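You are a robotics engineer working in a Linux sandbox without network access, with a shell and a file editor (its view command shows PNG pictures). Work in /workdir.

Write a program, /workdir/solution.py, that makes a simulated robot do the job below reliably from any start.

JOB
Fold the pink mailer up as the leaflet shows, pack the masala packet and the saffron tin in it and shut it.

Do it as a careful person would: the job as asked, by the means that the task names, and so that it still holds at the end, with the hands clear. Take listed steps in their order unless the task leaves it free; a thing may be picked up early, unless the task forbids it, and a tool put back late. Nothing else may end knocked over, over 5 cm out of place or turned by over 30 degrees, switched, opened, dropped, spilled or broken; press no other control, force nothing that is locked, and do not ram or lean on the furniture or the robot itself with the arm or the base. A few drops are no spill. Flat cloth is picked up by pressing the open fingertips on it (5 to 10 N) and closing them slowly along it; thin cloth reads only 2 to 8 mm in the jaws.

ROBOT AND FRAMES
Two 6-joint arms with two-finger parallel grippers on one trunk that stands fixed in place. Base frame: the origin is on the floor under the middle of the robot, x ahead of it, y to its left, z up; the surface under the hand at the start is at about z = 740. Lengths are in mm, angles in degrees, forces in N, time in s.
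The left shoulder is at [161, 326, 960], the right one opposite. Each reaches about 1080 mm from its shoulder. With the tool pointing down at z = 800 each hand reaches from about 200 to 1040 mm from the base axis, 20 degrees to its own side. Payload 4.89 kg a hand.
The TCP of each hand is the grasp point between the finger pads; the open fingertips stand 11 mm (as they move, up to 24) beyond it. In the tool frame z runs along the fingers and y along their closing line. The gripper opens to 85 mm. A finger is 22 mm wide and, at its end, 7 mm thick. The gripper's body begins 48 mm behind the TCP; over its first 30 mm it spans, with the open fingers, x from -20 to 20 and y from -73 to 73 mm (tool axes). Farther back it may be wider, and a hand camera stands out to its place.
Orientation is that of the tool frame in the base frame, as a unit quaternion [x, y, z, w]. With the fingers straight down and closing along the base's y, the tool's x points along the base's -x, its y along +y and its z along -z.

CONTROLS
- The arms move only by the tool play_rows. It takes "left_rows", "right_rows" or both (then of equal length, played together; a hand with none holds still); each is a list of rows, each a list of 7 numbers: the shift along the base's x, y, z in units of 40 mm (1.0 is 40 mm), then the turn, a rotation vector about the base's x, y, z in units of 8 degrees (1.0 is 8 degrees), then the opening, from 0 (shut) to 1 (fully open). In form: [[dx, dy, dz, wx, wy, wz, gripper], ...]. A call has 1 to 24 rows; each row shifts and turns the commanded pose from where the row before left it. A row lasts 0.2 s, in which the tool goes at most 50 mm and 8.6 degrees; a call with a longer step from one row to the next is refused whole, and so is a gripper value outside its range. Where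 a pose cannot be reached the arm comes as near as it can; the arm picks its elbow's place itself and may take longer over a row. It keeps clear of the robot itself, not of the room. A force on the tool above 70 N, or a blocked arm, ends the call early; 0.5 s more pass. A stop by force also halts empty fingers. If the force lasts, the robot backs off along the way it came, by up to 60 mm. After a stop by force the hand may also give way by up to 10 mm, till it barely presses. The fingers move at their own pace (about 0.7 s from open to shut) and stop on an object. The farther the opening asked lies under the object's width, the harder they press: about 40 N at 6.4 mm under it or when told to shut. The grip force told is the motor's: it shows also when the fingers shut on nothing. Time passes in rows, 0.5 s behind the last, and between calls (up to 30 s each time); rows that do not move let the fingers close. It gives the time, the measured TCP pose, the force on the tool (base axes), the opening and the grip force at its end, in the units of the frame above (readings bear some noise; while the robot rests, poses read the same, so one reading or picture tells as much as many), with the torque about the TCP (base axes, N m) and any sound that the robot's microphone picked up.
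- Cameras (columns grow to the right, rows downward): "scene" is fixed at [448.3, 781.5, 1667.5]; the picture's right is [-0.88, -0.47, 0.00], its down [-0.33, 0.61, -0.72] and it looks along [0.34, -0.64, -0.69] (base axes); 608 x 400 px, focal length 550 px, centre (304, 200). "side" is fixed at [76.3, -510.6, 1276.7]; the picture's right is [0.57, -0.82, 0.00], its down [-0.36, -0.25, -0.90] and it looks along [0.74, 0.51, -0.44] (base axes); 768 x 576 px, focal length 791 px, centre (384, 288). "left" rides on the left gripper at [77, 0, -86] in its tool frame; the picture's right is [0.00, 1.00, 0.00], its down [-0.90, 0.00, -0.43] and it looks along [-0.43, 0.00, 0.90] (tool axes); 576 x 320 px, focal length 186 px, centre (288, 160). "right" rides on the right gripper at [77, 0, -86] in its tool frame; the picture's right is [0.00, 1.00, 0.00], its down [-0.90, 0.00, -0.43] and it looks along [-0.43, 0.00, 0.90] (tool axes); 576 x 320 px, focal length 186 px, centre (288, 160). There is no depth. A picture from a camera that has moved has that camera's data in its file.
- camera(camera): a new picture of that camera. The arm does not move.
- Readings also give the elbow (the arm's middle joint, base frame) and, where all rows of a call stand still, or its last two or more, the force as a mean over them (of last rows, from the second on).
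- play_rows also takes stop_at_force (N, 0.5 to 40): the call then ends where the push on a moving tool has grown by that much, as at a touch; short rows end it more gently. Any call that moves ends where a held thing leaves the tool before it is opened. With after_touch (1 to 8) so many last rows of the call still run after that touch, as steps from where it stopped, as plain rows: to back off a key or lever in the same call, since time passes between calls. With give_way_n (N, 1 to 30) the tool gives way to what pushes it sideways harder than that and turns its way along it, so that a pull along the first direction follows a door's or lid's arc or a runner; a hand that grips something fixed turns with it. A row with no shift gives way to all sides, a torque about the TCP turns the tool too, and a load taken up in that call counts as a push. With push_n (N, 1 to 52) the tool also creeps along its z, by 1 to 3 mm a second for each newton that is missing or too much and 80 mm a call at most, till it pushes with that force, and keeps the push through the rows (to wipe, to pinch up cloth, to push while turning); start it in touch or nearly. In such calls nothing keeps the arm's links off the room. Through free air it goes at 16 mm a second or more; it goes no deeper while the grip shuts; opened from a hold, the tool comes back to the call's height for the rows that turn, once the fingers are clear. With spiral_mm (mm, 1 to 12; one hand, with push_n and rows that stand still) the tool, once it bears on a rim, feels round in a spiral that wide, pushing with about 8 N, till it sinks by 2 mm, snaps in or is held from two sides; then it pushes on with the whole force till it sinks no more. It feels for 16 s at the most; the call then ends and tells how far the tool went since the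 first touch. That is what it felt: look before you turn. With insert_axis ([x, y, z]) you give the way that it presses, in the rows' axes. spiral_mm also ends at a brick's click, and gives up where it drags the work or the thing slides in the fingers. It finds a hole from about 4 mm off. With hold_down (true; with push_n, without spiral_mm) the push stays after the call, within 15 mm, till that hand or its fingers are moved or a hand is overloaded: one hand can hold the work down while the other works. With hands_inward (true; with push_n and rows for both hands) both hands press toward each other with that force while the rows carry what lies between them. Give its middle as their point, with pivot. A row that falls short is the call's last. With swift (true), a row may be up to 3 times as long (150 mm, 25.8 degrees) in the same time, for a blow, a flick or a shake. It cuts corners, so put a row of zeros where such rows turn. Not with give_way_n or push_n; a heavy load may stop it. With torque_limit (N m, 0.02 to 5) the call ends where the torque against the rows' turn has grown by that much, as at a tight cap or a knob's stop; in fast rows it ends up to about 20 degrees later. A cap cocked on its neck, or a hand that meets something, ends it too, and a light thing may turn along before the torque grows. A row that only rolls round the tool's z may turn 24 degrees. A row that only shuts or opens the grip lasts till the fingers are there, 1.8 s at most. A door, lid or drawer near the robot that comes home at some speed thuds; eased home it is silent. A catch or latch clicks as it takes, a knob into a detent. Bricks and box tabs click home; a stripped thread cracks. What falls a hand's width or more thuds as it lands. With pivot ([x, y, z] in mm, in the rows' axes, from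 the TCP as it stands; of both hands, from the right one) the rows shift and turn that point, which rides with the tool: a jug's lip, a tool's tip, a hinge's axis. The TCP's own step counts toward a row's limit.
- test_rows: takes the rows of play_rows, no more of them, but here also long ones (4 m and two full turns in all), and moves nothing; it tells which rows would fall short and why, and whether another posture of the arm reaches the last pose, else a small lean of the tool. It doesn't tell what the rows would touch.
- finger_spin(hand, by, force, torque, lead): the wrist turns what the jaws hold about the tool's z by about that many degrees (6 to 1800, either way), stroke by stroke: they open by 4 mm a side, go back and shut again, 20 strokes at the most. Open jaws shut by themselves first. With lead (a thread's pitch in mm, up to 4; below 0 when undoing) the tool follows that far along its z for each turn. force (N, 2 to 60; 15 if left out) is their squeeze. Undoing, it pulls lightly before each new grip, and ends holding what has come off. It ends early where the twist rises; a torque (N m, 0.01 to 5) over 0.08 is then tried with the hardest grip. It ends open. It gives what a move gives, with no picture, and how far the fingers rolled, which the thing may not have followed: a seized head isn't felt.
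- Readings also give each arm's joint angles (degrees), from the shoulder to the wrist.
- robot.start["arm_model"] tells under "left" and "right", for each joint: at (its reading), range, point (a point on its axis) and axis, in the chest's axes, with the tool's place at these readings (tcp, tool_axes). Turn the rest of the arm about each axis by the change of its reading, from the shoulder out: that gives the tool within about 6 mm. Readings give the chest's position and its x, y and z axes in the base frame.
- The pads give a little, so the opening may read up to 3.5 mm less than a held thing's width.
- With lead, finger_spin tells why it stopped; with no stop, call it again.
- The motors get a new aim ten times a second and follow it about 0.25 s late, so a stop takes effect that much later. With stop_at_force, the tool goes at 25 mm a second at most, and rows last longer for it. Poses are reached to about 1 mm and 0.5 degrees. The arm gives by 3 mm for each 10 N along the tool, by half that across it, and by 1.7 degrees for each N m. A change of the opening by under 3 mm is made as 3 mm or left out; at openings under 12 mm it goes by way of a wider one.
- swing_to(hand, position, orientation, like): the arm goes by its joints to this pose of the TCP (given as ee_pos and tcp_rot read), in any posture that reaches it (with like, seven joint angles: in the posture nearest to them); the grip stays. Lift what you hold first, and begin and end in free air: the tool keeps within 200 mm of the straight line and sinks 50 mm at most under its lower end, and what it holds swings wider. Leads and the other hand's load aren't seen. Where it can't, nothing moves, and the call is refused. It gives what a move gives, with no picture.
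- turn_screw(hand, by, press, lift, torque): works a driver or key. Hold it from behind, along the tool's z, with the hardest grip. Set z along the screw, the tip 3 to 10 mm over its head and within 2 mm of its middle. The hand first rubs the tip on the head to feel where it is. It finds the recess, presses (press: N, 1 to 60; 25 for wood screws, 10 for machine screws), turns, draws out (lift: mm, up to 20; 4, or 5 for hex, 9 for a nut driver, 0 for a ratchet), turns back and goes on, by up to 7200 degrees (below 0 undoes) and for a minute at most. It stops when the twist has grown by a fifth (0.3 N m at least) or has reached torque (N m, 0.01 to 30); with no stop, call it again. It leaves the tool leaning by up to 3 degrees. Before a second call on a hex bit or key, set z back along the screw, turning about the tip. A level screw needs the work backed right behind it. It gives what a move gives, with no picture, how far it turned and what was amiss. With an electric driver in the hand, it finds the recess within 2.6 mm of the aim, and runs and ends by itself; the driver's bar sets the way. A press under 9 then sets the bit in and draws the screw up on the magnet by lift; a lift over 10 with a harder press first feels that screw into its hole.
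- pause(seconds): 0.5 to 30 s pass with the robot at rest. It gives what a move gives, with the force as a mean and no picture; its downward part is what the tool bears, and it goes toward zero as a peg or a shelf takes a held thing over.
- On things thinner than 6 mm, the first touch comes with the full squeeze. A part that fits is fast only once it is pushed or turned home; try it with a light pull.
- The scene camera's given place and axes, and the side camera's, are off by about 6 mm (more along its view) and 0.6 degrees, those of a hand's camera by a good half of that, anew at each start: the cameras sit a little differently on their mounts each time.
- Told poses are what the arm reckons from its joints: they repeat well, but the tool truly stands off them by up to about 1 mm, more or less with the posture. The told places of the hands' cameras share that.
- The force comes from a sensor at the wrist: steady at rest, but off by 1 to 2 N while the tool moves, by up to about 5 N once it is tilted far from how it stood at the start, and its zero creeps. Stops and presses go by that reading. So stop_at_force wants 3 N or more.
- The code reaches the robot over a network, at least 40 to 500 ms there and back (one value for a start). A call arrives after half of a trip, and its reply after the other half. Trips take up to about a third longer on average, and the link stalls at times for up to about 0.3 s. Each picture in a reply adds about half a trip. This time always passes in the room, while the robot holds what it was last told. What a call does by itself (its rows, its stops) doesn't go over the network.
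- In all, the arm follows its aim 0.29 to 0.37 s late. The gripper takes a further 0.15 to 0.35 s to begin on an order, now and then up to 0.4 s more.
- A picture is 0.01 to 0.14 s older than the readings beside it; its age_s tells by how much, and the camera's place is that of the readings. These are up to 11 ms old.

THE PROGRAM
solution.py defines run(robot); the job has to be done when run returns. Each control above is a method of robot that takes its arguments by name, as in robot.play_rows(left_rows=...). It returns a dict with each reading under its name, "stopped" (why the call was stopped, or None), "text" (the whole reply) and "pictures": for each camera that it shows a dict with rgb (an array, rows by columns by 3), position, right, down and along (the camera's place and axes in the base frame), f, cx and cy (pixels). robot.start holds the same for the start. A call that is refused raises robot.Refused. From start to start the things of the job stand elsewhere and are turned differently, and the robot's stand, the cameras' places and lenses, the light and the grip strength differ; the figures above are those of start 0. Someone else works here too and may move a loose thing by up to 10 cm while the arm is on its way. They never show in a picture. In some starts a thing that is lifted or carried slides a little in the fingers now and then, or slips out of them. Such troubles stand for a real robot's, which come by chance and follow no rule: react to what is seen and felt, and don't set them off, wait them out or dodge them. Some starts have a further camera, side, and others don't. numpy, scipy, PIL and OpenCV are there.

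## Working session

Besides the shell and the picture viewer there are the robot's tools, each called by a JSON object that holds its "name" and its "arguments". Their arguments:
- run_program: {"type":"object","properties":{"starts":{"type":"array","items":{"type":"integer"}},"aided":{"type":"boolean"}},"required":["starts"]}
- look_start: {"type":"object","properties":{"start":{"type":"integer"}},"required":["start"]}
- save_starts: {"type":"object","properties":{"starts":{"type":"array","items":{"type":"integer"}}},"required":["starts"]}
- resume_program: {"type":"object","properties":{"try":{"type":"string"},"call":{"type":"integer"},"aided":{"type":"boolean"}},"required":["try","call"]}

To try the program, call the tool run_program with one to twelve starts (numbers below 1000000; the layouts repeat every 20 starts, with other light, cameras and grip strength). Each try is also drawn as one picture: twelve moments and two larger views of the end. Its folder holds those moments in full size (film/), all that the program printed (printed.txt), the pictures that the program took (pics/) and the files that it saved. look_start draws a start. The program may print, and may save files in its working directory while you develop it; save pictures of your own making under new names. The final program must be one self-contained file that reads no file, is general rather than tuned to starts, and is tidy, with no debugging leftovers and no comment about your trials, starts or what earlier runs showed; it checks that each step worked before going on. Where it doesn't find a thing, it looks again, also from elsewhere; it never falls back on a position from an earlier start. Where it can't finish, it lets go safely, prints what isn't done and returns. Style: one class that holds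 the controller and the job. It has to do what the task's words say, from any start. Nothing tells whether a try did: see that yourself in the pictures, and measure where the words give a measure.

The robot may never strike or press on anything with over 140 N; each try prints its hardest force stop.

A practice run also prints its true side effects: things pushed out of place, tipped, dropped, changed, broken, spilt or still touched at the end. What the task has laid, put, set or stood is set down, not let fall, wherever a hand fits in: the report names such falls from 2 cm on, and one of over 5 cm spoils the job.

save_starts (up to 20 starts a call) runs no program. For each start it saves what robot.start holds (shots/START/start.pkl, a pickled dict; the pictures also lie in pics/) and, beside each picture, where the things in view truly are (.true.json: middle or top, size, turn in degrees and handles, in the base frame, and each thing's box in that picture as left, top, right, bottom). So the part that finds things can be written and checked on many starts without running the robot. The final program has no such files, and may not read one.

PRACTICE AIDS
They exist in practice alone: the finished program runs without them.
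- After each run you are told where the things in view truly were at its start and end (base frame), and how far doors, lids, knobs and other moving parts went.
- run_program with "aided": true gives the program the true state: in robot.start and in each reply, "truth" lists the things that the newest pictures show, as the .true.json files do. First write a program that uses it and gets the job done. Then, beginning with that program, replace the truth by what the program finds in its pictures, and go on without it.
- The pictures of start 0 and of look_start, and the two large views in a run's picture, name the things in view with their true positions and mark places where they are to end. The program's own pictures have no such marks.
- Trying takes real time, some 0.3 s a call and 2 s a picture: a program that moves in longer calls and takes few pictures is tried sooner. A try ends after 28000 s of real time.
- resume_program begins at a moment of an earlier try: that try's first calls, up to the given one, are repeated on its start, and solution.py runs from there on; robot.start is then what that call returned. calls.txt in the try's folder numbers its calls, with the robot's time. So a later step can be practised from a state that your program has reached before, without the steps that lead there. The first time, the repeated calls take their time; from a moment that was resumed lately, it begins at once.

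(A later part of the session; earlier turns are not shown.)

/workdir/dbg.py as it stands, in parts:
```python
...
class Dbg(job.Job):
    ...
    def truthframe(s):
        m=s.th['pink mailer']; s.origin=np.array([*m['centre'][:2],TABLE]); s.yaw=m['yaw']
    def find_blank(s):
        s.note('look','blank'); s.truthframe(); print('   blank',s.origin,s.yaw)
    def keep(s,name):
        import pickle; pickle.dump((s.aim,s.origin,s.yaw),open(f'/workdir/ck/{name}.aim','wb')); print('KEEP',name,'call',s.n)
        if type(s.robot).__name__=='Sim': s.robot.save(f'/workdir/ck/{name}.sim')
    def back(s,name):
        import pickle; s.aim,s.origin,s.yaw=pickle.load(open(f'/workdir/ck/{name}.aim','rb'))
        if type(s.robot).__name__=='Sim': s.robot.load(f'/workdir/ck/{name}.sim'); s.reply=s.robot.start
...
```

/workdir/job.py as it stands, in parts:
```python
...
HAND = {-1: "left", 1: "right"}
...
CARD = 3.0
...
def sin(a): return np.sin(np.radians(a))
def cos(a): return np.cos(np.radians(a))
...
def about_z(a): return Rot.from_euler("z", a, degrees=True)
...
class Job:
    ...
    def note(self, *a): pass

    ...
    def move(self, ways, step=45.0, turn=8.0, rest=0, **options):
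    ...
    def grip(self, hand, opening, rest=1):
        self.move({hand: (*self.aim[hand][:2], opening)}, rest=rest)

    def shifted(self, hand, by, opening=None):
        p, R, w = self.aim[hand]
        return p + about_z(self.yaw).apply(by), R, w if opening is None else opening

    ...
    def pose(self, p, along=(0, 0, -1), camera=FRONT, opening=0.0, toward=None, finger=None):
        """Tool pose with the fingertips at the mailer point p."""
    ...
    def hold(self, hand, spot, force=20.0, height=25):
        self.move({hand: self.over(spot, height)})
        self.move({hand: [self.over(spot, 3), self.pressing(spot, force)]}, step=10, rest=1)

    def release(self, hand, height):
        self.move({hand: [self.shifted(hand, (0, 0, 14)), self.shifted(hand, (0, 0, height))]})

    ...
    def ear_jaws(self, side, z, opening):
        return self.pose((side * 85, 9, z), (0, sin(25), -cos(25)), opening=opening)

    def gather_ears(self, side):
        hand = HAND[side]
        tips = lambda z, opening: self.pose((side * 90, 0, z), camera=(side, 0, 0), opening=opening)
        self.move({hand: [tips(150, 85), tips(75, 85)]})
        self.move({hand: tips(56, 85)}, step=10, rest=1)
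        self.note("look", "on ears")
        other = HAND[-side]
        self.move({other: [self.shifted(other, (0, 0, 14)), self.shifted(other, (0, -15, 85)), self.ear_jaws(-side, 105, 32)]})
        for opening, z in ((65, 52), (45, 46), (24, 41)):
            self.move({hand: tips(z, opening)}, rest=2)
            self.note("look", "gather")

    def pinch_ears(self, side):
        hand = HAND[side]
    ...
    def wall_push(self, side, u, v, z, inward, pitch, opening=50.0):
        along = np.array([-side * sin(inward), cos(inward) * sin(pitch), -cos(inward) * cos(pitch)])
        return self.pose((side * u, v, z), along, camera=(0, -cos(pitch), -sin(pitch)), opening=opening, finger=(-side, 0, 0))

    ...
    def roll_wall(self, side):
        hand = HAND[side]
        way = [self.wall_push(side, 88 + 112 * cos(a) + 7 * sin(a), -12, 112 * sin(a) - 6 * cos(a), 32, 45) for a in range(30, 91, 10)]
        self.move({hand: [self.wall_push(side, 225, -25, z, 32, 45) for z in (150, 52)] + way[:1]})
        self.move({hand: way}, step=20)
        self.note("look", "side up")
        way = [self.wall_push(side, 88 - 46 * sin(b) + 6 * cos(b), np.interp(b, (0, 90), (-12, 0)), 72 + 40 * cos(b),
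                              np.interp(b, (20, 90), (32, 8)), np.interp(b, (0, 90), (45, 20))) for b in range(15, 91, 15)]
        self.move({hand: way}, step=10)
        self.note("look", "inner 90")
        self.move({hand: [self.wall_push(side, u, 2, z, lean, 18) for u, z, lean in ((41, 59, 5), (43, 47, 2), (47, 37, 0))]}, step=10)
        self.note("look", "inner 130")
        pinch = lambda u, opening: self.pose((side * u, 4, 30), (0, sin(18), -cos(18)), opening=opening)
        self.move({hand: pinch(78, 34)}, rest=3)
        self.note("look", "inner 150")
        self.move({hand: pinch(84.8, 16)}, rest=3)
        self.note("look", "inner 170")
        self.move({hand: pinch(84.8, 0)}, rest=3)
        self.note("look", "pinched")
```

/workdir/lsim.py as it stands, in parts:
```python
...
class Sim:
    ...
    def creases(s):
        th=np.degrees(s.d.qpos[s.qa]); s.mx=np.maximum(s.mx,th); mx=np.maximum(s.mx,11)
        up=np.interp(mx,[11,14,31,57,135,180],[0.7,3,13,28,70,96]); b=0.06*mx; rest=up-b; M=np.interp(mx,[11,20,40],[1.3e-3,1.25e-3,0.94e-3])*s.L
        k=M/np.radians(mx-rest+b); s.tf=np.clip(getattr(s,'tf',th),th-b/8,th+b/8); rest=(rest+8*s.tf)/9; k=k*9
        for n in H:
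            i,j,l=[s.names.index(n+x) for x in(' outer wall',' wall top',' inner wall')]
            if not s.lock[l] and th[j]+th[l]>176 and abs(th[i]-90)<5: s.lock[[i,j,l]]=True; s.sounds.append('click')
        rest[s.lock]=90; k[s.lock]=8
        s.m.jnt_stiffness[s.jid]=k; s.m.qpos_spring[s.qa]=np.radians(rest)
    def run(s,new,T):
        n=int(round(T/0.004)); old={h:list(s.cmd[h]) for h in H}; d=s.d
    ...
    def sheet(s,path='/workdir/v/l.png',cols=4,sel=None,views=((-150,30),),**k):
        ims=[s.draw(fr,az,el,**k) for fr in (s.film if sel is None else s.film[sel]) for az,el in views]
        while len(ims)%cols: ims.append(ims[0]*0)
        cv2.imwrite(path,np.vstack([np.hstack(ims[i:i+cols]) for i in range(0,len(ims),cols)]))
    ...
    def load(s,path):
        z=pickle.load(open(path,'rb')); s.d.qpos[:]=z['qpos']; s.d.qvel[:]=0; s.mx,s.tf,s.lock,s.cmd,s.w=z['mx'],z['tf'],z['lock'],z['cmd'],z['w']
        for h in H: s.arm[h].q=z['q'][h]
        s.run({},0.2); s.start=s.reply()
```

```bash
cd /workdir
cat kin.py; python3 - <<'E'
import pickle
st=pickle.load(open('/workdir/shots/4/start.pkl','rb'))
for h in ('left','right'):
    m=st['arm_model'][h]
    print(h,[ (j['range']) for j in m['joints']] if 'joints' in m else m)
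E
```

```text
import numpy as np, pickle
from scipy.spatial.transform import Rotation as Rot
def rod(a,t):
    K=np.array([[0,-a[2],a[1]],[a[2],0,-a[0]],[-a[1],a[0],0]]); return np.eye(3)+np.sin(t)*K+(1-np.cos(t))*K@K
class Arm:
    def __init__(s,m):
        k=[0,1,3,4,5,6]; o=np.array([0,0,960.])
        s.at=np.array(m['at'])[k]; s.rng=np.array(m['range'])[k]; s.pt=np.array(m['point'])[k]+o
        s.ax=np.array(m['axis'])[k]; s.ax/=np.linalg.norm(s.ax,axis=1)[:,None]
        s.tcp=np.array(m['tcp'])+o; s.R0=Rot.from_matrix(np.array(m['tool_axes']).T).as_matrix(); s.q=s.at.copy()
    def fk(s,q):
        R=np.eye(3); t=np.zeros(3); P=[];A=[]
        for i in range(6):
            P.append(R@s.pt[i]+t); A.append(R@s.ax[i])
            r=rod(s.ax[i],np.radians(q[i]-s.at[i])); t=t+R@(s.pt[i]-r@s.pt[i]); R=R@r
        return R@s.tcp+t,R@s.R0,np.array(P),np.array(A)
    def ik(s,p,R,q=None,it=30):
        q=(s.q if q is None else q).copy()
        for _ in range(it):
            t,Rt,P,A=s.fk(q); e=np.r_[p-t,200*Rot.from_matrix(R@Rt.T).as_rotvec()]
            if np.linalg.norm(e)<0.05: break
            J=np.vstack([np.cross(A,t-P).T,200*A.T])
            dq=np.degrees(np.linalg.solve(J.T@J+25*np.eye(6),J.T@e)); dq*=min(1,15/np.abs(dq).max())
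            q=np.clip(q+dq,s.rng[:,0],s.rng[:,1])
        return q,np.linalg.norm(e)
    def caps(s,q=None):
        t,R,P,A=s.fk(s.q if q is None else q); z=R[:,2]
        w=t-242*z; d=P[4]-P[3]; d/=np.linalg.norm(d); e=w-P[4]; e/=np.linalg.norm(e)
        return [('upper',P[1],P[2]+(P[1]-s.pt[0]*[1,1,0]-[0,0,960])*0.95,55),('fore',P[2],P[3],42),('w1',P[3]-10*d,P[3]+120*d,42),('w2',P[4]-10*e,w,42),('w3',w-20*z,w+100*z,40)]
left {'at': [6.89, 26.25, 0.0, 80.3, 106.51, 90.04, 6.92], 'range': [[-170.0, 170.0], [-95.0, 112.0], [0.0, 0.0], [2.0, 164.0], [-66.0, 273.0], [-170.0, 170.0], [-175.0, 175.0]], 'point': [[60.0, 420.0, 0.0], [43.4, 283.0, 0.0], [43.4, 283.0, 0.0], [245.8, 390.5, 381.2], [618.8, 345.4, 269.5], [603.6, 219.3, 269.5], [702.8, 207.4, 169.4]], 'axis': [[0.0, 0.0, -1.0], [0.12, 0.9928, 0.0], [0.0, 0.0, 0.0], [0.12, 0.9928, 0.0], [-0.12, -0.9928, 0.0], [0.9928, -0.12, -0.0007], [0.0006, -0.0007, 1.0]], 'slides': [False, False, False, False, False, False, False], 'tcp': [702.7, 207.5, 27.4], 'tool_axes': [[-1.0, -0.0005, 0.0006], [-0.0005, 1.0, 0.0007], [-0.0006, 0.0007, -1.0]]}
right {'at': [-3.28, 19.75, 0.0, 80.96, 100.72, 89.96, -3.28], 'range': [[-170.0, 170.0], [-95.0, 112.0], [0.0, 0.0], [2.0, 164.0], [-66.0, 273.0], [-170.0, 170.0], [-175.0, 175.0]], 'point': [[60.0, -420.0, 0.0], [67.9, -282.2, 0.0], [67.9, -282.2, 0.0], [203.8, -421.2, 400.0], [588.3, -443.3, 327.1], [595.6, -316.5, 327.1], [695.5, -322.2, 227.1]], 'axis': [[0.0, 0.0, 1.0], [0.0573, 0.9984, 0.0], [0.0, 0.0, 0.0], [0.0573, 0.9984, 0.0], [-0.0573, -0.9984, 0.0], [-0.9984, 0.0573, -0.0001], [0.0001, 0.0007, -1.0]], 'slides': [False, False, False, False, False, False, False], 'tcp': [695.5, -322.1, 85.1], 'tool_axes': [[-1.0, 0.0001, -0.0001], [0.0001, 1.0, 0.0007], [0.0001, 0.0007, -1.0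]]}
```

```bash
cd /workdir && python3 - <<'E'
import re
s=open('lsim.py').read()
s=s.replace("""        rest[s.lock]=90; k[s.lock]=8
""","""        rest[s.lock]=90; k[s.lock]=8
        if s.lock.any(): rest[:2]=89; k[:2]=8
""")
s=s.replace("s.sounds.append('click')","s.sounds.append('heard: click, click')")
open('lsim.py','w').write(s)
s=open('job.py').read()
s=s.replace("""            self.note("look", "gather")
""","""            self.note("look", "gather")
        self.move({hand: tips(44, 34)}, rest=2)
""")
i=s.index('        self.move({hand: [self.wall_push(side, u, 2, z, lean, 18)')
s=s[:i]+'''        self.move({hand: [self.wall_push(side, u, v, z, lean, pitch) for u, v, z, lean, pitch in (
            (41, 4, 59, 5, 22), (43, 9, 47, 2, 26), (47, 14, 37, 0, 30))]}, step=10)
        self.note("look", "inner 130")
        self.move({hand: self.wall_jaws(side, 30, 34, u=78)}, rest=2)
        self.move({hand: self.wall_jaws(side, 30, 16)}, rest=2)
        self.move({hand: self.wall_jaws(side, 28, 0)}, rest=3)
        self.note("look", "pinched")
        self.grip(hand, 14, 2)
        self.move({hand: [self.wall_jaws(side, 16, 14), self.wall_jaws(side, 1, 14)]}, step=6, rest=1)
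        self.note("look", "seated")
        self.move({hand: self.wall_jaws(side, 28, 14, v=8)})

    def wall_jaws(self, side, z, opening, u=84.8, v=20):
        return self.pose((side * u, v, z), (0, sin(33), -cos(33)), opening=opening)

    def hold_wall(self, side):
        self.grip(HAND[side], 0, 3)
        self.move({HAND[side]: self.shifted(HAND[side], (0, 0, -4))})

    def lid_axes(self, lid):
        """The lid's hinge, its way from the hinge and its inner normal."""
        slope = 88 + lid
        return np.array([0, 54 + 65 * cos(88), CARD / 2 + 65 * sin(88)]), np.array([0, cos(slope), sin(slope)]), np.array([0, -sin(slope), cos(slope)])

    def tuck_jaws(self, angle, u, opening):
        hinge, up, inward = self.lid_axes(0)
        out = up * cos(angle) + inward * sin(angle)
        return self.pose(hinge + 104.6 * up + 36 * out + (u, 0, 0), (-1, 0, 0), camera=out, opening=opening)

    def crease_tuck(self):
        self.move({"right": [self.pose((170, -20, 230), (-1, 0, -1), opening=40), self.tuck_jaws(0, 130, 40), self.tuck_jaws(0, 50, 40)]})
        self.grip("right", 0, 3)
        self.note("look", "tuck held")
        self.move({"right": [self.tuck_jaws(a, 50, 0) for a in range(8, 105, 8)]})
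        self.note("look", "tuck over")
        self.move({"right": [self.tuck_jaws(a, 50, 0) for a in range(96, 55, -8)]})
        self.grip("right", 36, 2)
        self.move({"right": self.tuck_jaws(56, 150, 36)})
        self.note("look", "tuck rest")

    def wing_jaws(self, side, wing, lid, back=0.0, opening=0.0, tilt=35):
        hinge, up, inward = self.lid_axes(lid)
        out = np.array([side * cos(wing), 0, 0]) + inward * sin(wing)
        along = -(out * sin(tilt) + up * cos(tilt))
        return self.pose(hinge + (side * 77, 0, 0) + 56 * up + 26 * out - back * along, along, camera=out, opening=opening)

    def fold_wings(self):
        both = lambda poses: {HAND[s]: [self.wing_jaws(s, *p) for p in poses] for s in (-1, 1)}
        self.move(both([(0, 0, 90, 40), (0, 0, 0, 40)]))
        self.move(both([(0, 0, 0, 0)]), rest=3)
        self.note("look", "wings held")
        self.move(both([(a, 0) for a in range(8, 97, 8)]))
        self.note("look", "wings in")
        self.move(both([(np.interp(a, (20, 36), (96, 92)), a) for a in range(4, 37, 4)]))
        self.note("look", "lid 36")
        self.move(both([(92, 36, 0, 16)]), rest=2)
        self.move(both([(92, 36, 70, 16)]))
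        self.note("look", "released")
'''
open('job.py','w').write(s)
E
cat > t2.py <<'E'
from dbg import *
import lsim,time
s=lsim.Sim(c=(640,0),edge=620); d=Dbg(s); d.quiet=True; d.truthframe(); t0=time.time()
d.back('l_ears'); d.find_blank()
d.gather_ears(-1); d.pinch_ears(1); d.find_blank(); d.roll_wall(-1); d.hold_wall(-1); d.move({'right':d.ear_jaws(1,26,24)},rest=2); d.release('right',130); d.roll_wall(1)
d.grip('right',24); d.release('right',130); d.keep('l_box'); d.find_blank()
d.crease_tuck(); d.grip('left',24); d.release('left',130); d.keep('l_tuck')
d.fold_wings(); d.keep('l_wings')
print(time.time()-t0,s.t); s.sheet(cols=4,sel=slice(-8,None),views=((165,25),),span=500)
E
python3 t2.py 2>&1 | cut -c1-330 | tail -32
```

```text
 #7 [gather] d(0.2,0.1,1.6) 0.0deg tilt 0 FW=68 BW=66 L=2 LFE=81 LBE=83 LOW=48 RFE=86 RBE=78 ROW=47  L(-90,-0,59.3) F(-0.7,-0.6,12.8) w65.3 R(85,9,105.0) F(-0.0,0.0,-0.0) w32.0 
 #9 [gather] d(0.2,0.2,1.6) 0.0deg tilt 0 FW=78 BW=77 L=2 LFE=80 LBE=82 LOW=48 RFE=86 RBE=78 ROW=47  L(-90,-0,55.9) F(-1.0,-0.6,17.5) w44.9 R(85,9,105.0) F(0.0,0.0,-0.0) w32.0 
 #11 [gather] d(0.4,-0.4,2.7) -0.4deg tilt 1 FW=88 BW=86 L=-3 LFE=83 LBE=84 LOW=31 RFE=86 RBE=83 ROW=45  L(-90,-0,50.4) F(0.7,-1.2,16.6) w23.9 R(85,9,105.0) F(0.0,0.0,-0.0) w32.0 L:Pcoup>LLW L:Pcoup>lid
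 #15 [ears pinched] d(0.6,-0.6,1.6) -0.8deg tilt 0 FW=83 BW=81 LFE=80 LBE=81 LOW=36 RFE=90 RBE=90 ROW=36  L(-90,-0,53.3) F(-1.2,-0.2,16.4) w33.6 R(86,9,21.9) F(2.0,-0.2,-0.1) w2.9 L:Pcoup>lid
 #18 [let go] d(-0.0,-1.1,1.6) 0.0deg tilt 0 FW=83 BW=82 LFE=80 LBE=81 LOW=36 RFE=90 RBE=90 ROW=36  L(-90,-50,154.0) F(0.0,0.0,-0.0) w34.0 R(85,10,21.3) F(0.3,2.2,8.5) w2.9 
 #19 [blank] d(-0.0,-1.1,1.6) 0.0deg tilt 0 FW=83 BW=82 LFE=80 LBE=81 LOW=36 RFE=90 RBE=90 ROW=36  L(-90,-50,154.0) F(0.0,0.0,-0.0) w34.0 R(85,10,21.3) F(0.3,2.2,8.5) w2.9 
   blank [694.9   1.7 740. ] -87.9
 #22 [side up] d(-0.0,-0.3,1.8) -0.1deg tilt 0 FW=83 BW=82 LFE=89 LBE=89 LOW=87 LWT=3 LIW=2 RFE=90 RBE=90 ROW=36  L(-120,-1,101.2) F(-0.7,-0.0,-0.2) w49.9 R(85,10,20.7) F(0.3,0.5,7.2) w2.9 L:Nfol>LIW
 #24 [inner 90] d(0.4,0.4,1.6) -0.5deg tilt 0 FW=83 BW=82 LFE=90 LBE=90 LOW=90 LWT=82 LIW=7 RFE=90 RBE=90 ROW=36  L(-71,1,69.5) F(-0.2,-0.9,2.2) w50.1 R(86,10,20.5) F(1.4,0.8,6.8) w2.9 L:Nfol>LIW
 #26 [inner 130] d(0.3,0.6,1.6) -0.5deg tilt 0 FW=83 BW=83 LFE=89 LBE=89 LOW=86 LWT=100 LIW=39 RFE=90 RBE=90 ROW=36  L(-75,14,38.1) F(0.6,-0.6,2.0) w50.1 R(86,10,20.3) F(1.3,0.7,6.4) w2.9 
29 t=26.2 L(-85,20,27.7) F(-0.2,-0.4,-0.2) w9.1 R(85,10,18.1) F(0.6,0.6,2.2) w2.9 | heard: click, click
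 #30 [pinched] d(0.2,-0.2,2.6) -0.1deg tilt 1 FW=89 BW=88 L=2 LFE=90 LBE=90 LOW=90 LWT=90 LIW=90 RFE=90 RBE=90 ROW=36  L(-85,20,27.7) F(-0.2,-0.4,-0.2) w9.1 R(85,10,18.1) F(0.6,0.6,2.2) w2.9 L:Plink>LOW
 #33 [seated] d(0.2,0.1,1.6) 0.0deg tilt 0 FW=89 BW=89 L=2 LFE=90 LBE=90 LOW=90 LWT=90 LIW=90 RFE=90 RBE=90 ROW=36  L(-85,18,12.1) F(0.1,-0.7,21.6) w14.0 R(85,10,17.1) F(0.5,-0.9,0.2) w2.9 L:palm>LWT
 #41 [side up] d(0.1,-0.1,2.6) 0.0deg tilt 1 FW=89 BW=89 L=2 LFE=90 LBE=90 LOW=90 LWT=90 LIW=90 RFE=89 RBE=89 ROW=87 RWT=3 RIW=2  L(-85,8,27.1) F(-1.4,-0.1,5.9) w9.0 R(120,-1,101.1) F(0.7,0.1,-0.4) w49.9 L:palm>LWT R:Pfol>RIW
 #43 [inner 90] d(0.3,0.6,1.6) 0.1deg tilt 0 FW=89 BW=89 L=2 LFE=90 LBE=90 LOW=90 LWT=90 LIW=90 RFE=90 RBE=90 ROW=90 RWT=82 RIW=7  L(-85,8,26.9) F(0.3,0.7,5.6) w9.0 R(71,1,69.5) F(0.4,-0.9,2.1) w50.1 R:Pfol>RIW
 #45 [inner 130] d(0.4,0.7,1.6) 0.2deg tilt 0 FW=89 BW=89 L=2 LFE=90 LBE=90 LOW=90 LWT=90 LIW=90 RFE=89 RBE=89 ROW=87 RWT=100 RIW=38  L(-85,8,26.7) F(0.5,0.6,5.3) w9.0 R(75,14,38.1) F(-0.6,-0.6,1.9) w50.1 
48 t=43.2 L(-85,8,26.4) F(-0.4,0.3,4.6) w9.0 R(85,20,29.5) F(0.2,-0.1,3.2) w9.3 | heard: click, click
 #49 [pinched] d(0.0,0.4,1.6) 0.1deg tilt 0 FW=89 BW=89 L=2 LFE=90 LBE=90 LOW=90 LWT=90 LIW=90 RFE=90 RBE=90 ROW=90 RWT=90 RIW=90  L(-85,8,26.4) F(-0.4,0.3,4.6) w9.0 R(85,20,29.5) F(0.2,-0.1,3.2) w9.3 R:Nlink>ROW
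 #52 [seated] d(0.4,-0.6,1.6) -0.1deg tilt 0 FW=89 BW=89 L=2 LFE=90 LBE=90 LOW=90 LWT=90 LIW=90 RFE=90 RBE=90 ROW=90 RWT=90 RIW=90  L(-85,7,26.4) F(0.2,-1.2,4.3) w9.0 R(85,18,12.1) F(-0.1,-1.0,21.6) w14.0 R:palm>RWT
KEEP l_box call 55
 #56 [blank] d(0.4,0.1,1.6) 0.0deg tilt 0 FW=89 BW=89 L=2 LFE=90 LBE=90 LOW=90 LWT=90 LIW=90 RFE=90 RBE=90 ROW=90 RWT=90 RIW=90  L(-85,8,26.0) F(0.3,-0.2,3.7) w9.0 R(85,8,158.3) F(0.0,0.0,-0.0) w24.0 R:palm>RWT
   blank [695.    1.3 740. ] -87.9
 #59 [tuck held] d(-0.1,0.4,1.6) 0.0deg tilt 0 FW=89 BW=89 LFE=90 LBE=90 LOW=90 LWT=90 LIW=90 RFE=90 RBE=90 ROW=90 RWT=90 RIW=90  L(-85,8,25.5) F(0.1,0.5,3.0) w9.0 R(48,61,207.0) F(-0.2,-0.4,0.1) w2.8 
 #61 [tuck over] d(0.4,1.8,1.6) 0.5deg tilt 0 FW=89 BW=88 TF=102 LFE=90 LBE=90 LOW=90 LWT=90 LIW=90 RFE=90 RBE=90 ROW=90 RWT=90 RIW=90  L(-85,8,25.4) F(1.1,1.6,2.9) w9.0 R(49,24,164.0) F(-1.3,-1.3,1.0) w2.7 
 #65 [tuck rest] d(0.0,0.8,1.6) 0.1deg tilt 0 FW=89 BW=89 TF=53 LFE=90 LBE=90 LOW=90 LWT=90 LIW=90 RFE=90 RBE=90 ROW=90 RWT=90 RIW=90  L(-85,8,25.0) F(0.5,0.0,1.9) w9.0 R(150,31,192.2) F(-0.0,-0.0,0.0) w36.0 
KEEP l_tuck call 67
 #70 [wings held] d(-0.2,-0.5,2.8) 0.0deg tilt 1 FW=89 BW=89 TF=53 LFE=90 LBE=90 LOW=90 LWT=90 LIW=90 RFE=90 RBE=90 ROW=90 RWT=90 RIW=90  L(-103,58,122.3) F(-0.0,-0.1,-0.1) w2.9 R(103,58,122.3) F(0.0,-0.1,-0.1) w2.9 
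 #72 [wings in] d(0.2,-0.3,2.7) 0.2deg tilt 1 FW=89 BW=89 TF=53 LFE=90 LBE=90 LOW=90 LWT=90 LIW=90 LLW=96 RFE=90 RBE=90 ROW=90 RWT=90 RIW=90 RLW=96  L(-74,32,123.2) F(-0.3,0.0,-0.0) w2.9 R(74,32,123.1) F(0.3,0.0,-0.2) w2.9 
 #74 [lid 36] d(0.2,2.7,1.7) 0.1deg tilt 0 FW=89 BW=90 L=34 TF=53 LFE=90 LBE=90 LOW=90 LWT=90 LIW=90 LLW=92 RFE=90 RBE=90 ROW=90 RWT=90 RIW=90 RLW=92  L(-76,4,98.7) F(-0.3,0.1,0.8) w2.9 R(76,4,98.5) F(0.3,0.0,0.4) w2.9 
 #77 [released] d(0.1,-102.1,19.3) 0.1deg tilt 19 FW=89 BW=89 L=13 TF=52 LFE=90 LBE=90 LOW=90 LWT=90 LIW=90 LLW=86 RFE=90 RBE=90 ROW=90 RWT=90 RIW=90 RLW=86  L(-75,-62,123.6) F(-1.3,-0.1,0.3) w16.1 R(75,-62,123.6) F(1.3,-0.1,0.3) w16.1 
KEEP l_wings call 77
19.00399351119995 77.65000000000039
```

View /workdir/v/l.png

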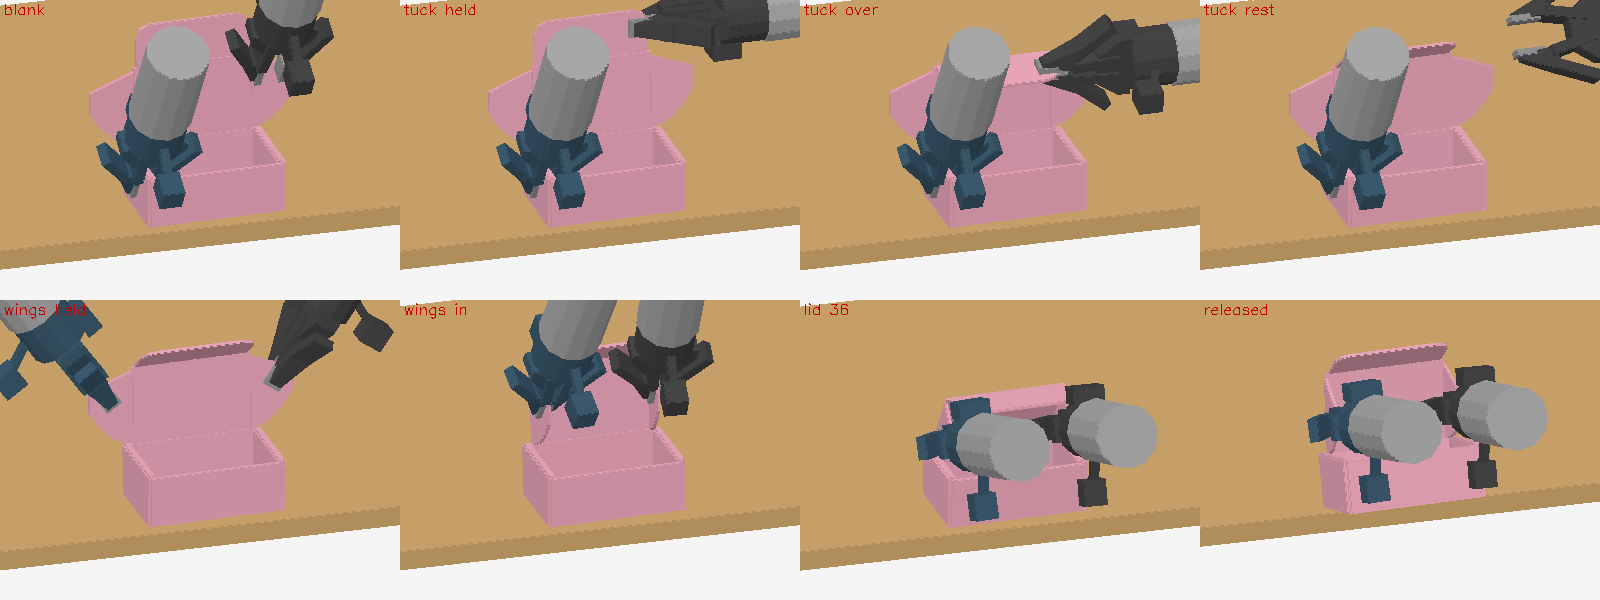

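```bash
cd /workdir && python3 - <<'E'
s=open('job.py').read()
i=s.index('        self.move(both([(92, 36, 0, 16)]), rest=2)')
s=s[:i]+'''
    def leave_wing(self, side):
        self.move({HAND[side]: self.wing_jaws(side, 92, 36, 0, 34)}, rest=2)
        self.move({HAND[side]: self.wing_jaws(side, 92, 36, 80, 34)})

    def astride(self, lid, tuck, at, lift=0.0, opening=56.0):
        """One fingertip on the tuck, this far from its crease, the other on the lid."""
        hinge, up, inward = self.lid_axes(lid)
        r, w = 104.6 + at * cos(tuck) + CARD / 2 * sin(tuck), at * sin(tuck) - CARD / 2 * cos(tuck)
        front = hinge + r * up + w * inward
        rear = hinge + (r - np.sqrt(opening ** 2 - (w + CARD / 2) ** 2)) * up - CARD / 2 * inward
        along = np.cross((1, 0, 0), front - rear)
        return self.pose((front + rear) / 2 + (15, 0, lift), along, camera=(1, 0, 0), opening=opening)

    def shut(self):
        self.leave_wing(1)
        self.move({"right": [self.pose((150, -90, 230), camera=(1, -1, 0), opening=56), self.astride(36, 56, 44, 70), self.astride(36, 56, 44)]})
        self.note("look", "astride")
        self.leave_wing(-1)
        self.move({"left": self.pose((-200, -100, 200), opening=34)})
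        self.note("look", "L off")
        self.move({"right": [self.astride(np.interp(a, (56, 114), (37, 50)), a, 44) for a in range(60, 115, 6)]}, step=8)
        self.note("look", "tuck in")
        self.move({"right": [self.astride(*p) for p in ((54, 114, 43), (58, 112, 40), (62, 108, 35))]}, step=8)
        self.note("look", "entered")
        self.move({"right": [self.astride(*p) for p in ((67, 103, 29), (72, 98, 22), (78, 90, 12), (85, 85, 0), (92, 60, -8))]}, step=8)
        self.note("look", "down")
        self.move({"right": self.shifted("right", (0, 0, -8))}, rest=2)
        self.note("look", "pressed")
        self.release("right", 100)
        self.note("look", "free")
'''
open('job.py','w').write(s)
E
cat > t3.py <<'E'
from dbg import *
import lsim,time
s=lsim.Sim(c=(640,0),edge=620); d=Dbg(s); d.quiet=True; d.truthframe(); t0=time.time()
d.back('l_tuck'); 
for n,p in (('masala packet',(695,20)),('saffron tin',(715,-42))):
    a=s.m.joint(n).qposadr[0]; s.d.qpos[a:a+7]=[p[0]/1000,p[1]/1000,0.753,1,0,0,0]
d.fold_wings(); d.shut()
print(time.time()-t0,s.t); s.sheet(cols=4,sel=slice(-8,None),views=((100,15),),span=450)
E
python3 t3.py 2>&1 | sed -E 's/ (LFE|LBE|LOW|LWT|LIW|RFE|RBE|ROW|RWT|RIW)=(89|90|91)//g' | cut -c1-330 | tail -32
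```

```text
 #3 [wings held] d(-0.2,0.6,1.7) 0.0deg tilt 0 FW=89 BW=89 TF=53  L(-103,58,122.4) F(-0.0,-0.1,0.1) w2.9 R(103,58,122.4) F(-0.0,-0.1,0.1) w2.9 
 #5 [wings in] d(0.2,1.3,1.6) 0.2deg tilt 0 FW=89 BW=89 TF=53 LLW=96 RLW=96  L(-74,33,123.4) F(-0.4,0.1,0.3) w2.9 R(74,33,123.2) F(0.3,0.0,-0.1) w2.9 
 #7 [lid 36] d(0.2,2.3,1.7) 0.2deg tilt 0 FW=89 BW=90 L=34 TF=53 LLW=92 RLW=92  L(-76,3,98.7) F(-0.3,-0.1,0.9) w2.9 R(76,3,98.3) F(0.3,-0.2,0.0) w2.9 
 #11 [astride] d(0.1,2.6,1.7) 0.3deg tilt 0 FW=89 BW=90 L=34 TF=56 LLW=92 RLW=87  L(-76,3,98.6) F(-0.4,-0.1,0.5) w2.9 R(15,-19,148.0) F(0.0,0.4,0.5) w56.0 
 #15 [L off] d(0.2,2.6,1.6) 0.2deg tilt 0 FW=89 BW=90 L=33 TF=56 LLW=87 RLW=87  L(-200,-100,200.0) F(-0.0,-0.0,-0.0) w34.0 R(15,-19,148.2) F(0.1,0.7,0.9) w56.0 
 #17 [tuck in] d(0.4,4.9,1.6) 0.1deg tilt 0 FW=89 BW=89 L=50 TF=106 LLW=88 RLW=88  L(-200,-100,200.0) F(-0.0,0.0,-0.0) w34.0 R(15,-10,101.4) F(0.2,-2.2,4.8) w56.6 
 #19 [entered] d(0.5,5.1,1.6) 0.1deg tilt 0 FW=89 BW=90 L=59 TF=100 LLW=88 RLW=88  L(-200,-100,200.0) F(-0.0,0.0,-0.0) w34.0 R(15,-16,92.4) F(0.5,-0.9,5.3) w56.7 
 #21 [down] d(0.7,6.2,1.6) 0.1deg tilt 0 FW=89 BW=89 L=87 TF=48 LLW=88 RLW=88  L(-200,-100,200.0) F(-0.0,0.0,-0.0) w34.0 R(15,-19,75.2) F(0.4,-2.8,7.5) w55.9 
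 #23 [pressed] d(1.1,8.0,1.5) 0.2deg tilt 0 FW=89 BW=89 L=88 TF=33 LLW=88 RLW=88  L(-200,-100,200.0) F(-0.0,0.0,-0.0) w34.0 R(16,-18,73.2) F(1.2,-1.7,18.0) w56.3 
 #25 [free] d(1.1,8.0,1.6) 0.2deg tilt 0 FW=89 BW=89 L=81 TF=42 LLW=88 RLW=88  L(-200,-100,200.0) F(-0.0,0.0,-0.0) w34.0 R(15,-18,163.0) F(-0.0,-0.0,-0.0) w56.0 
9.507726430892944 27.899999999999956
```

View /workdir/v/l.png

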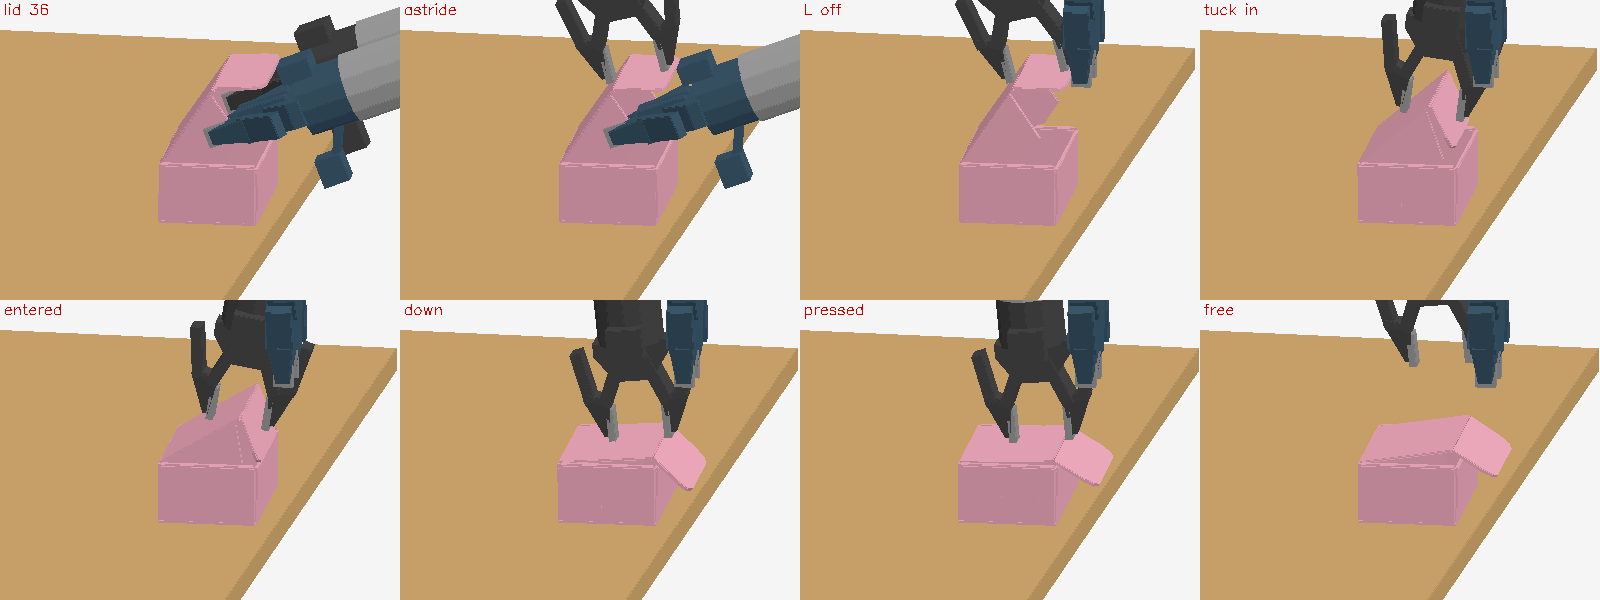

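```bash
cd /workdir && python3 - <<'E'
s=open('job.py').read()
s=s.replace('''        self.move({"left": self.pose((-200, -100, 200), opening=34)})
        self.note("look", "L off")
''','''        rim = self.pose((-93.5, -5, 66.6), (sin(20), 0, -cos(20)), camera=(-1, 0, 0))
        self.move({"left": [self.pose((-150, -80, 130), (1, 1, -2), camera=(-1, -1, 0)), (rim[0] + about_z(self.yaw).apply((-25, 0, 30)), *rim[1:])]})
        self.hold("left", rim, 14, 12)
        self.note("look", "L holds")
''')
s=s.replace('''self.astride(np.interp(a, (56, 114), (37, 50)), a, 44) for a in range(60, 115, 6)''','''self.astride(np.interp(a, (56, 114), (37, 48)), a, 44) for a in range(60, 115, 6)''')
s=s.replace("((54, 114, 43), (58, 112, 40), (62, 108, 35))","((53, 117, 44), (58, 116, 41), (63, 112, 36))").replace("((67, 103, 29), (72, 98, 22)","((68, 106, 29), (73, 99, 21)")
s=s.replace('''        self.release("right", 100)
        self.note("look", "free")''','''        self.release("right", 100)
        self.release("left", 100)
        self.note("look", "free")''')
open('job.py','w').write(s)
E
python3 t3.py 2>&1 | sed -E 's/ (LFE|LBE|LOW|LWT|LIW|RFE|RBE|ROW|RWT|RIW)=(89|90|91)//g' | cut -c1-330 | tail -32
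```

```text
 #3 [wings held] d(-0.2,0.6,1.7) 0.0deg tilt 0 FW=89 BW=89 TF=53  L(-103,58,122.4) F(-0.0,-0.1,0.1) w2.9 R(103,58,122.4) F(-0.0,-0.1,0.1) w2.9 
 #5 [wings in] d(0.2,1.3,1.6) 0.2deg tilt 0 FW=89 BW=89 TF=53 LLW=96 RLW=96  L(-74,33,123.4) F(-0.4,0.1,0.3) w2.9 R(74,33,123.2) F(0.3,0.0,-0.1) w2.9 
 #7 [lid 36] d(0.2,2.3,1.7) 0.2deg tilt 0 FW=89 BW=90 L=34 TF=53 LLW=92 RLW=92  L(-76,3,98.7) F(-0.3,-0.1,0.9) w2.9 R(76,3,98.3) F(0.3,-0.2,0.0) w2.9 
 #11 [astride] d(0.1,2.6,1.7) 0.3deg tilt 0 FW=89 BW=90 L=34 TF=56 LLW=92 RLW=87  L(-76,3,98.6) F(-0.4,-0.1,0.5) w2.9 R(15,-19,148.0) F(0.0,0.4,0.5) w56.0 
 #17 [L holds] d(0.4,1.8,1.6) 0.1deg tilt 0 FW=89 BW=90 L=33 TF=57 LLW=87 RLW=87  L(-93,-5,66.2) F(0.2,-1.2,13.3) w0.0 R(15,-19,148.5) F(-0.1,0.5,1.5) w56.1 
 #19 [tuck in] d(0.4,2.3,1.6) 0.1deg tilt 0 FW=89 BW=89 L=46 TF=111 LLW=88 RLW=88  L(-93,-5,66.1) F(-0.1,0.3,13.1) w0.0 R(15,-8,102.8) F(-0.0,-1.3,3.4) w56.5 
 #21 [entered] d(0.3,2.5,1.6) 0.1deg tilt 0 FW=89 BW=90 L=59 TF=109 LLW=88 RLW=88  L(-93,-5,66.1) F(-0.2,1.0,13.1) w0.0 R(14,-14,89.7) F(-1.2,-0.7,5.0) w56.7 
 #23 [down] d(0.4,2.2,1.6) 0.1deg tilt 0 FW=89 BW=89 L=89 TF=90 LLW=88 RLW=88  L(-93,-5,66.0) F(0.2,0.5,13.0) w0.0 R(14,-18,73.3) F(-2.1,-1.5,4.0) w56.0 
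 #25 [pressed] d(0.4,2.5,1.6) 0.1deg tilt 0 FW=89 BW=89 L=94 TF=85 LLW=88 RLW=88  L(-93,-4,65.9) F(0.1,1.7,12.9) w0.0 R(13,-18,69.4) F(-4.4,-1.3,11.3) w56.2 
 #28 [free] d(0.4,2.1,1.6) 0.2deg tilt 0 FW=89 BW=89 L=94 TF=85 LLW=88 RLW=88  L(-93,-5,158.9) F(0.0,0.0,-0.0) w0.0 R(15,-18,163.0) F(-0.0,-0.0,-0.0) w56.0 
11.711323738098145 31.39999999999995
```

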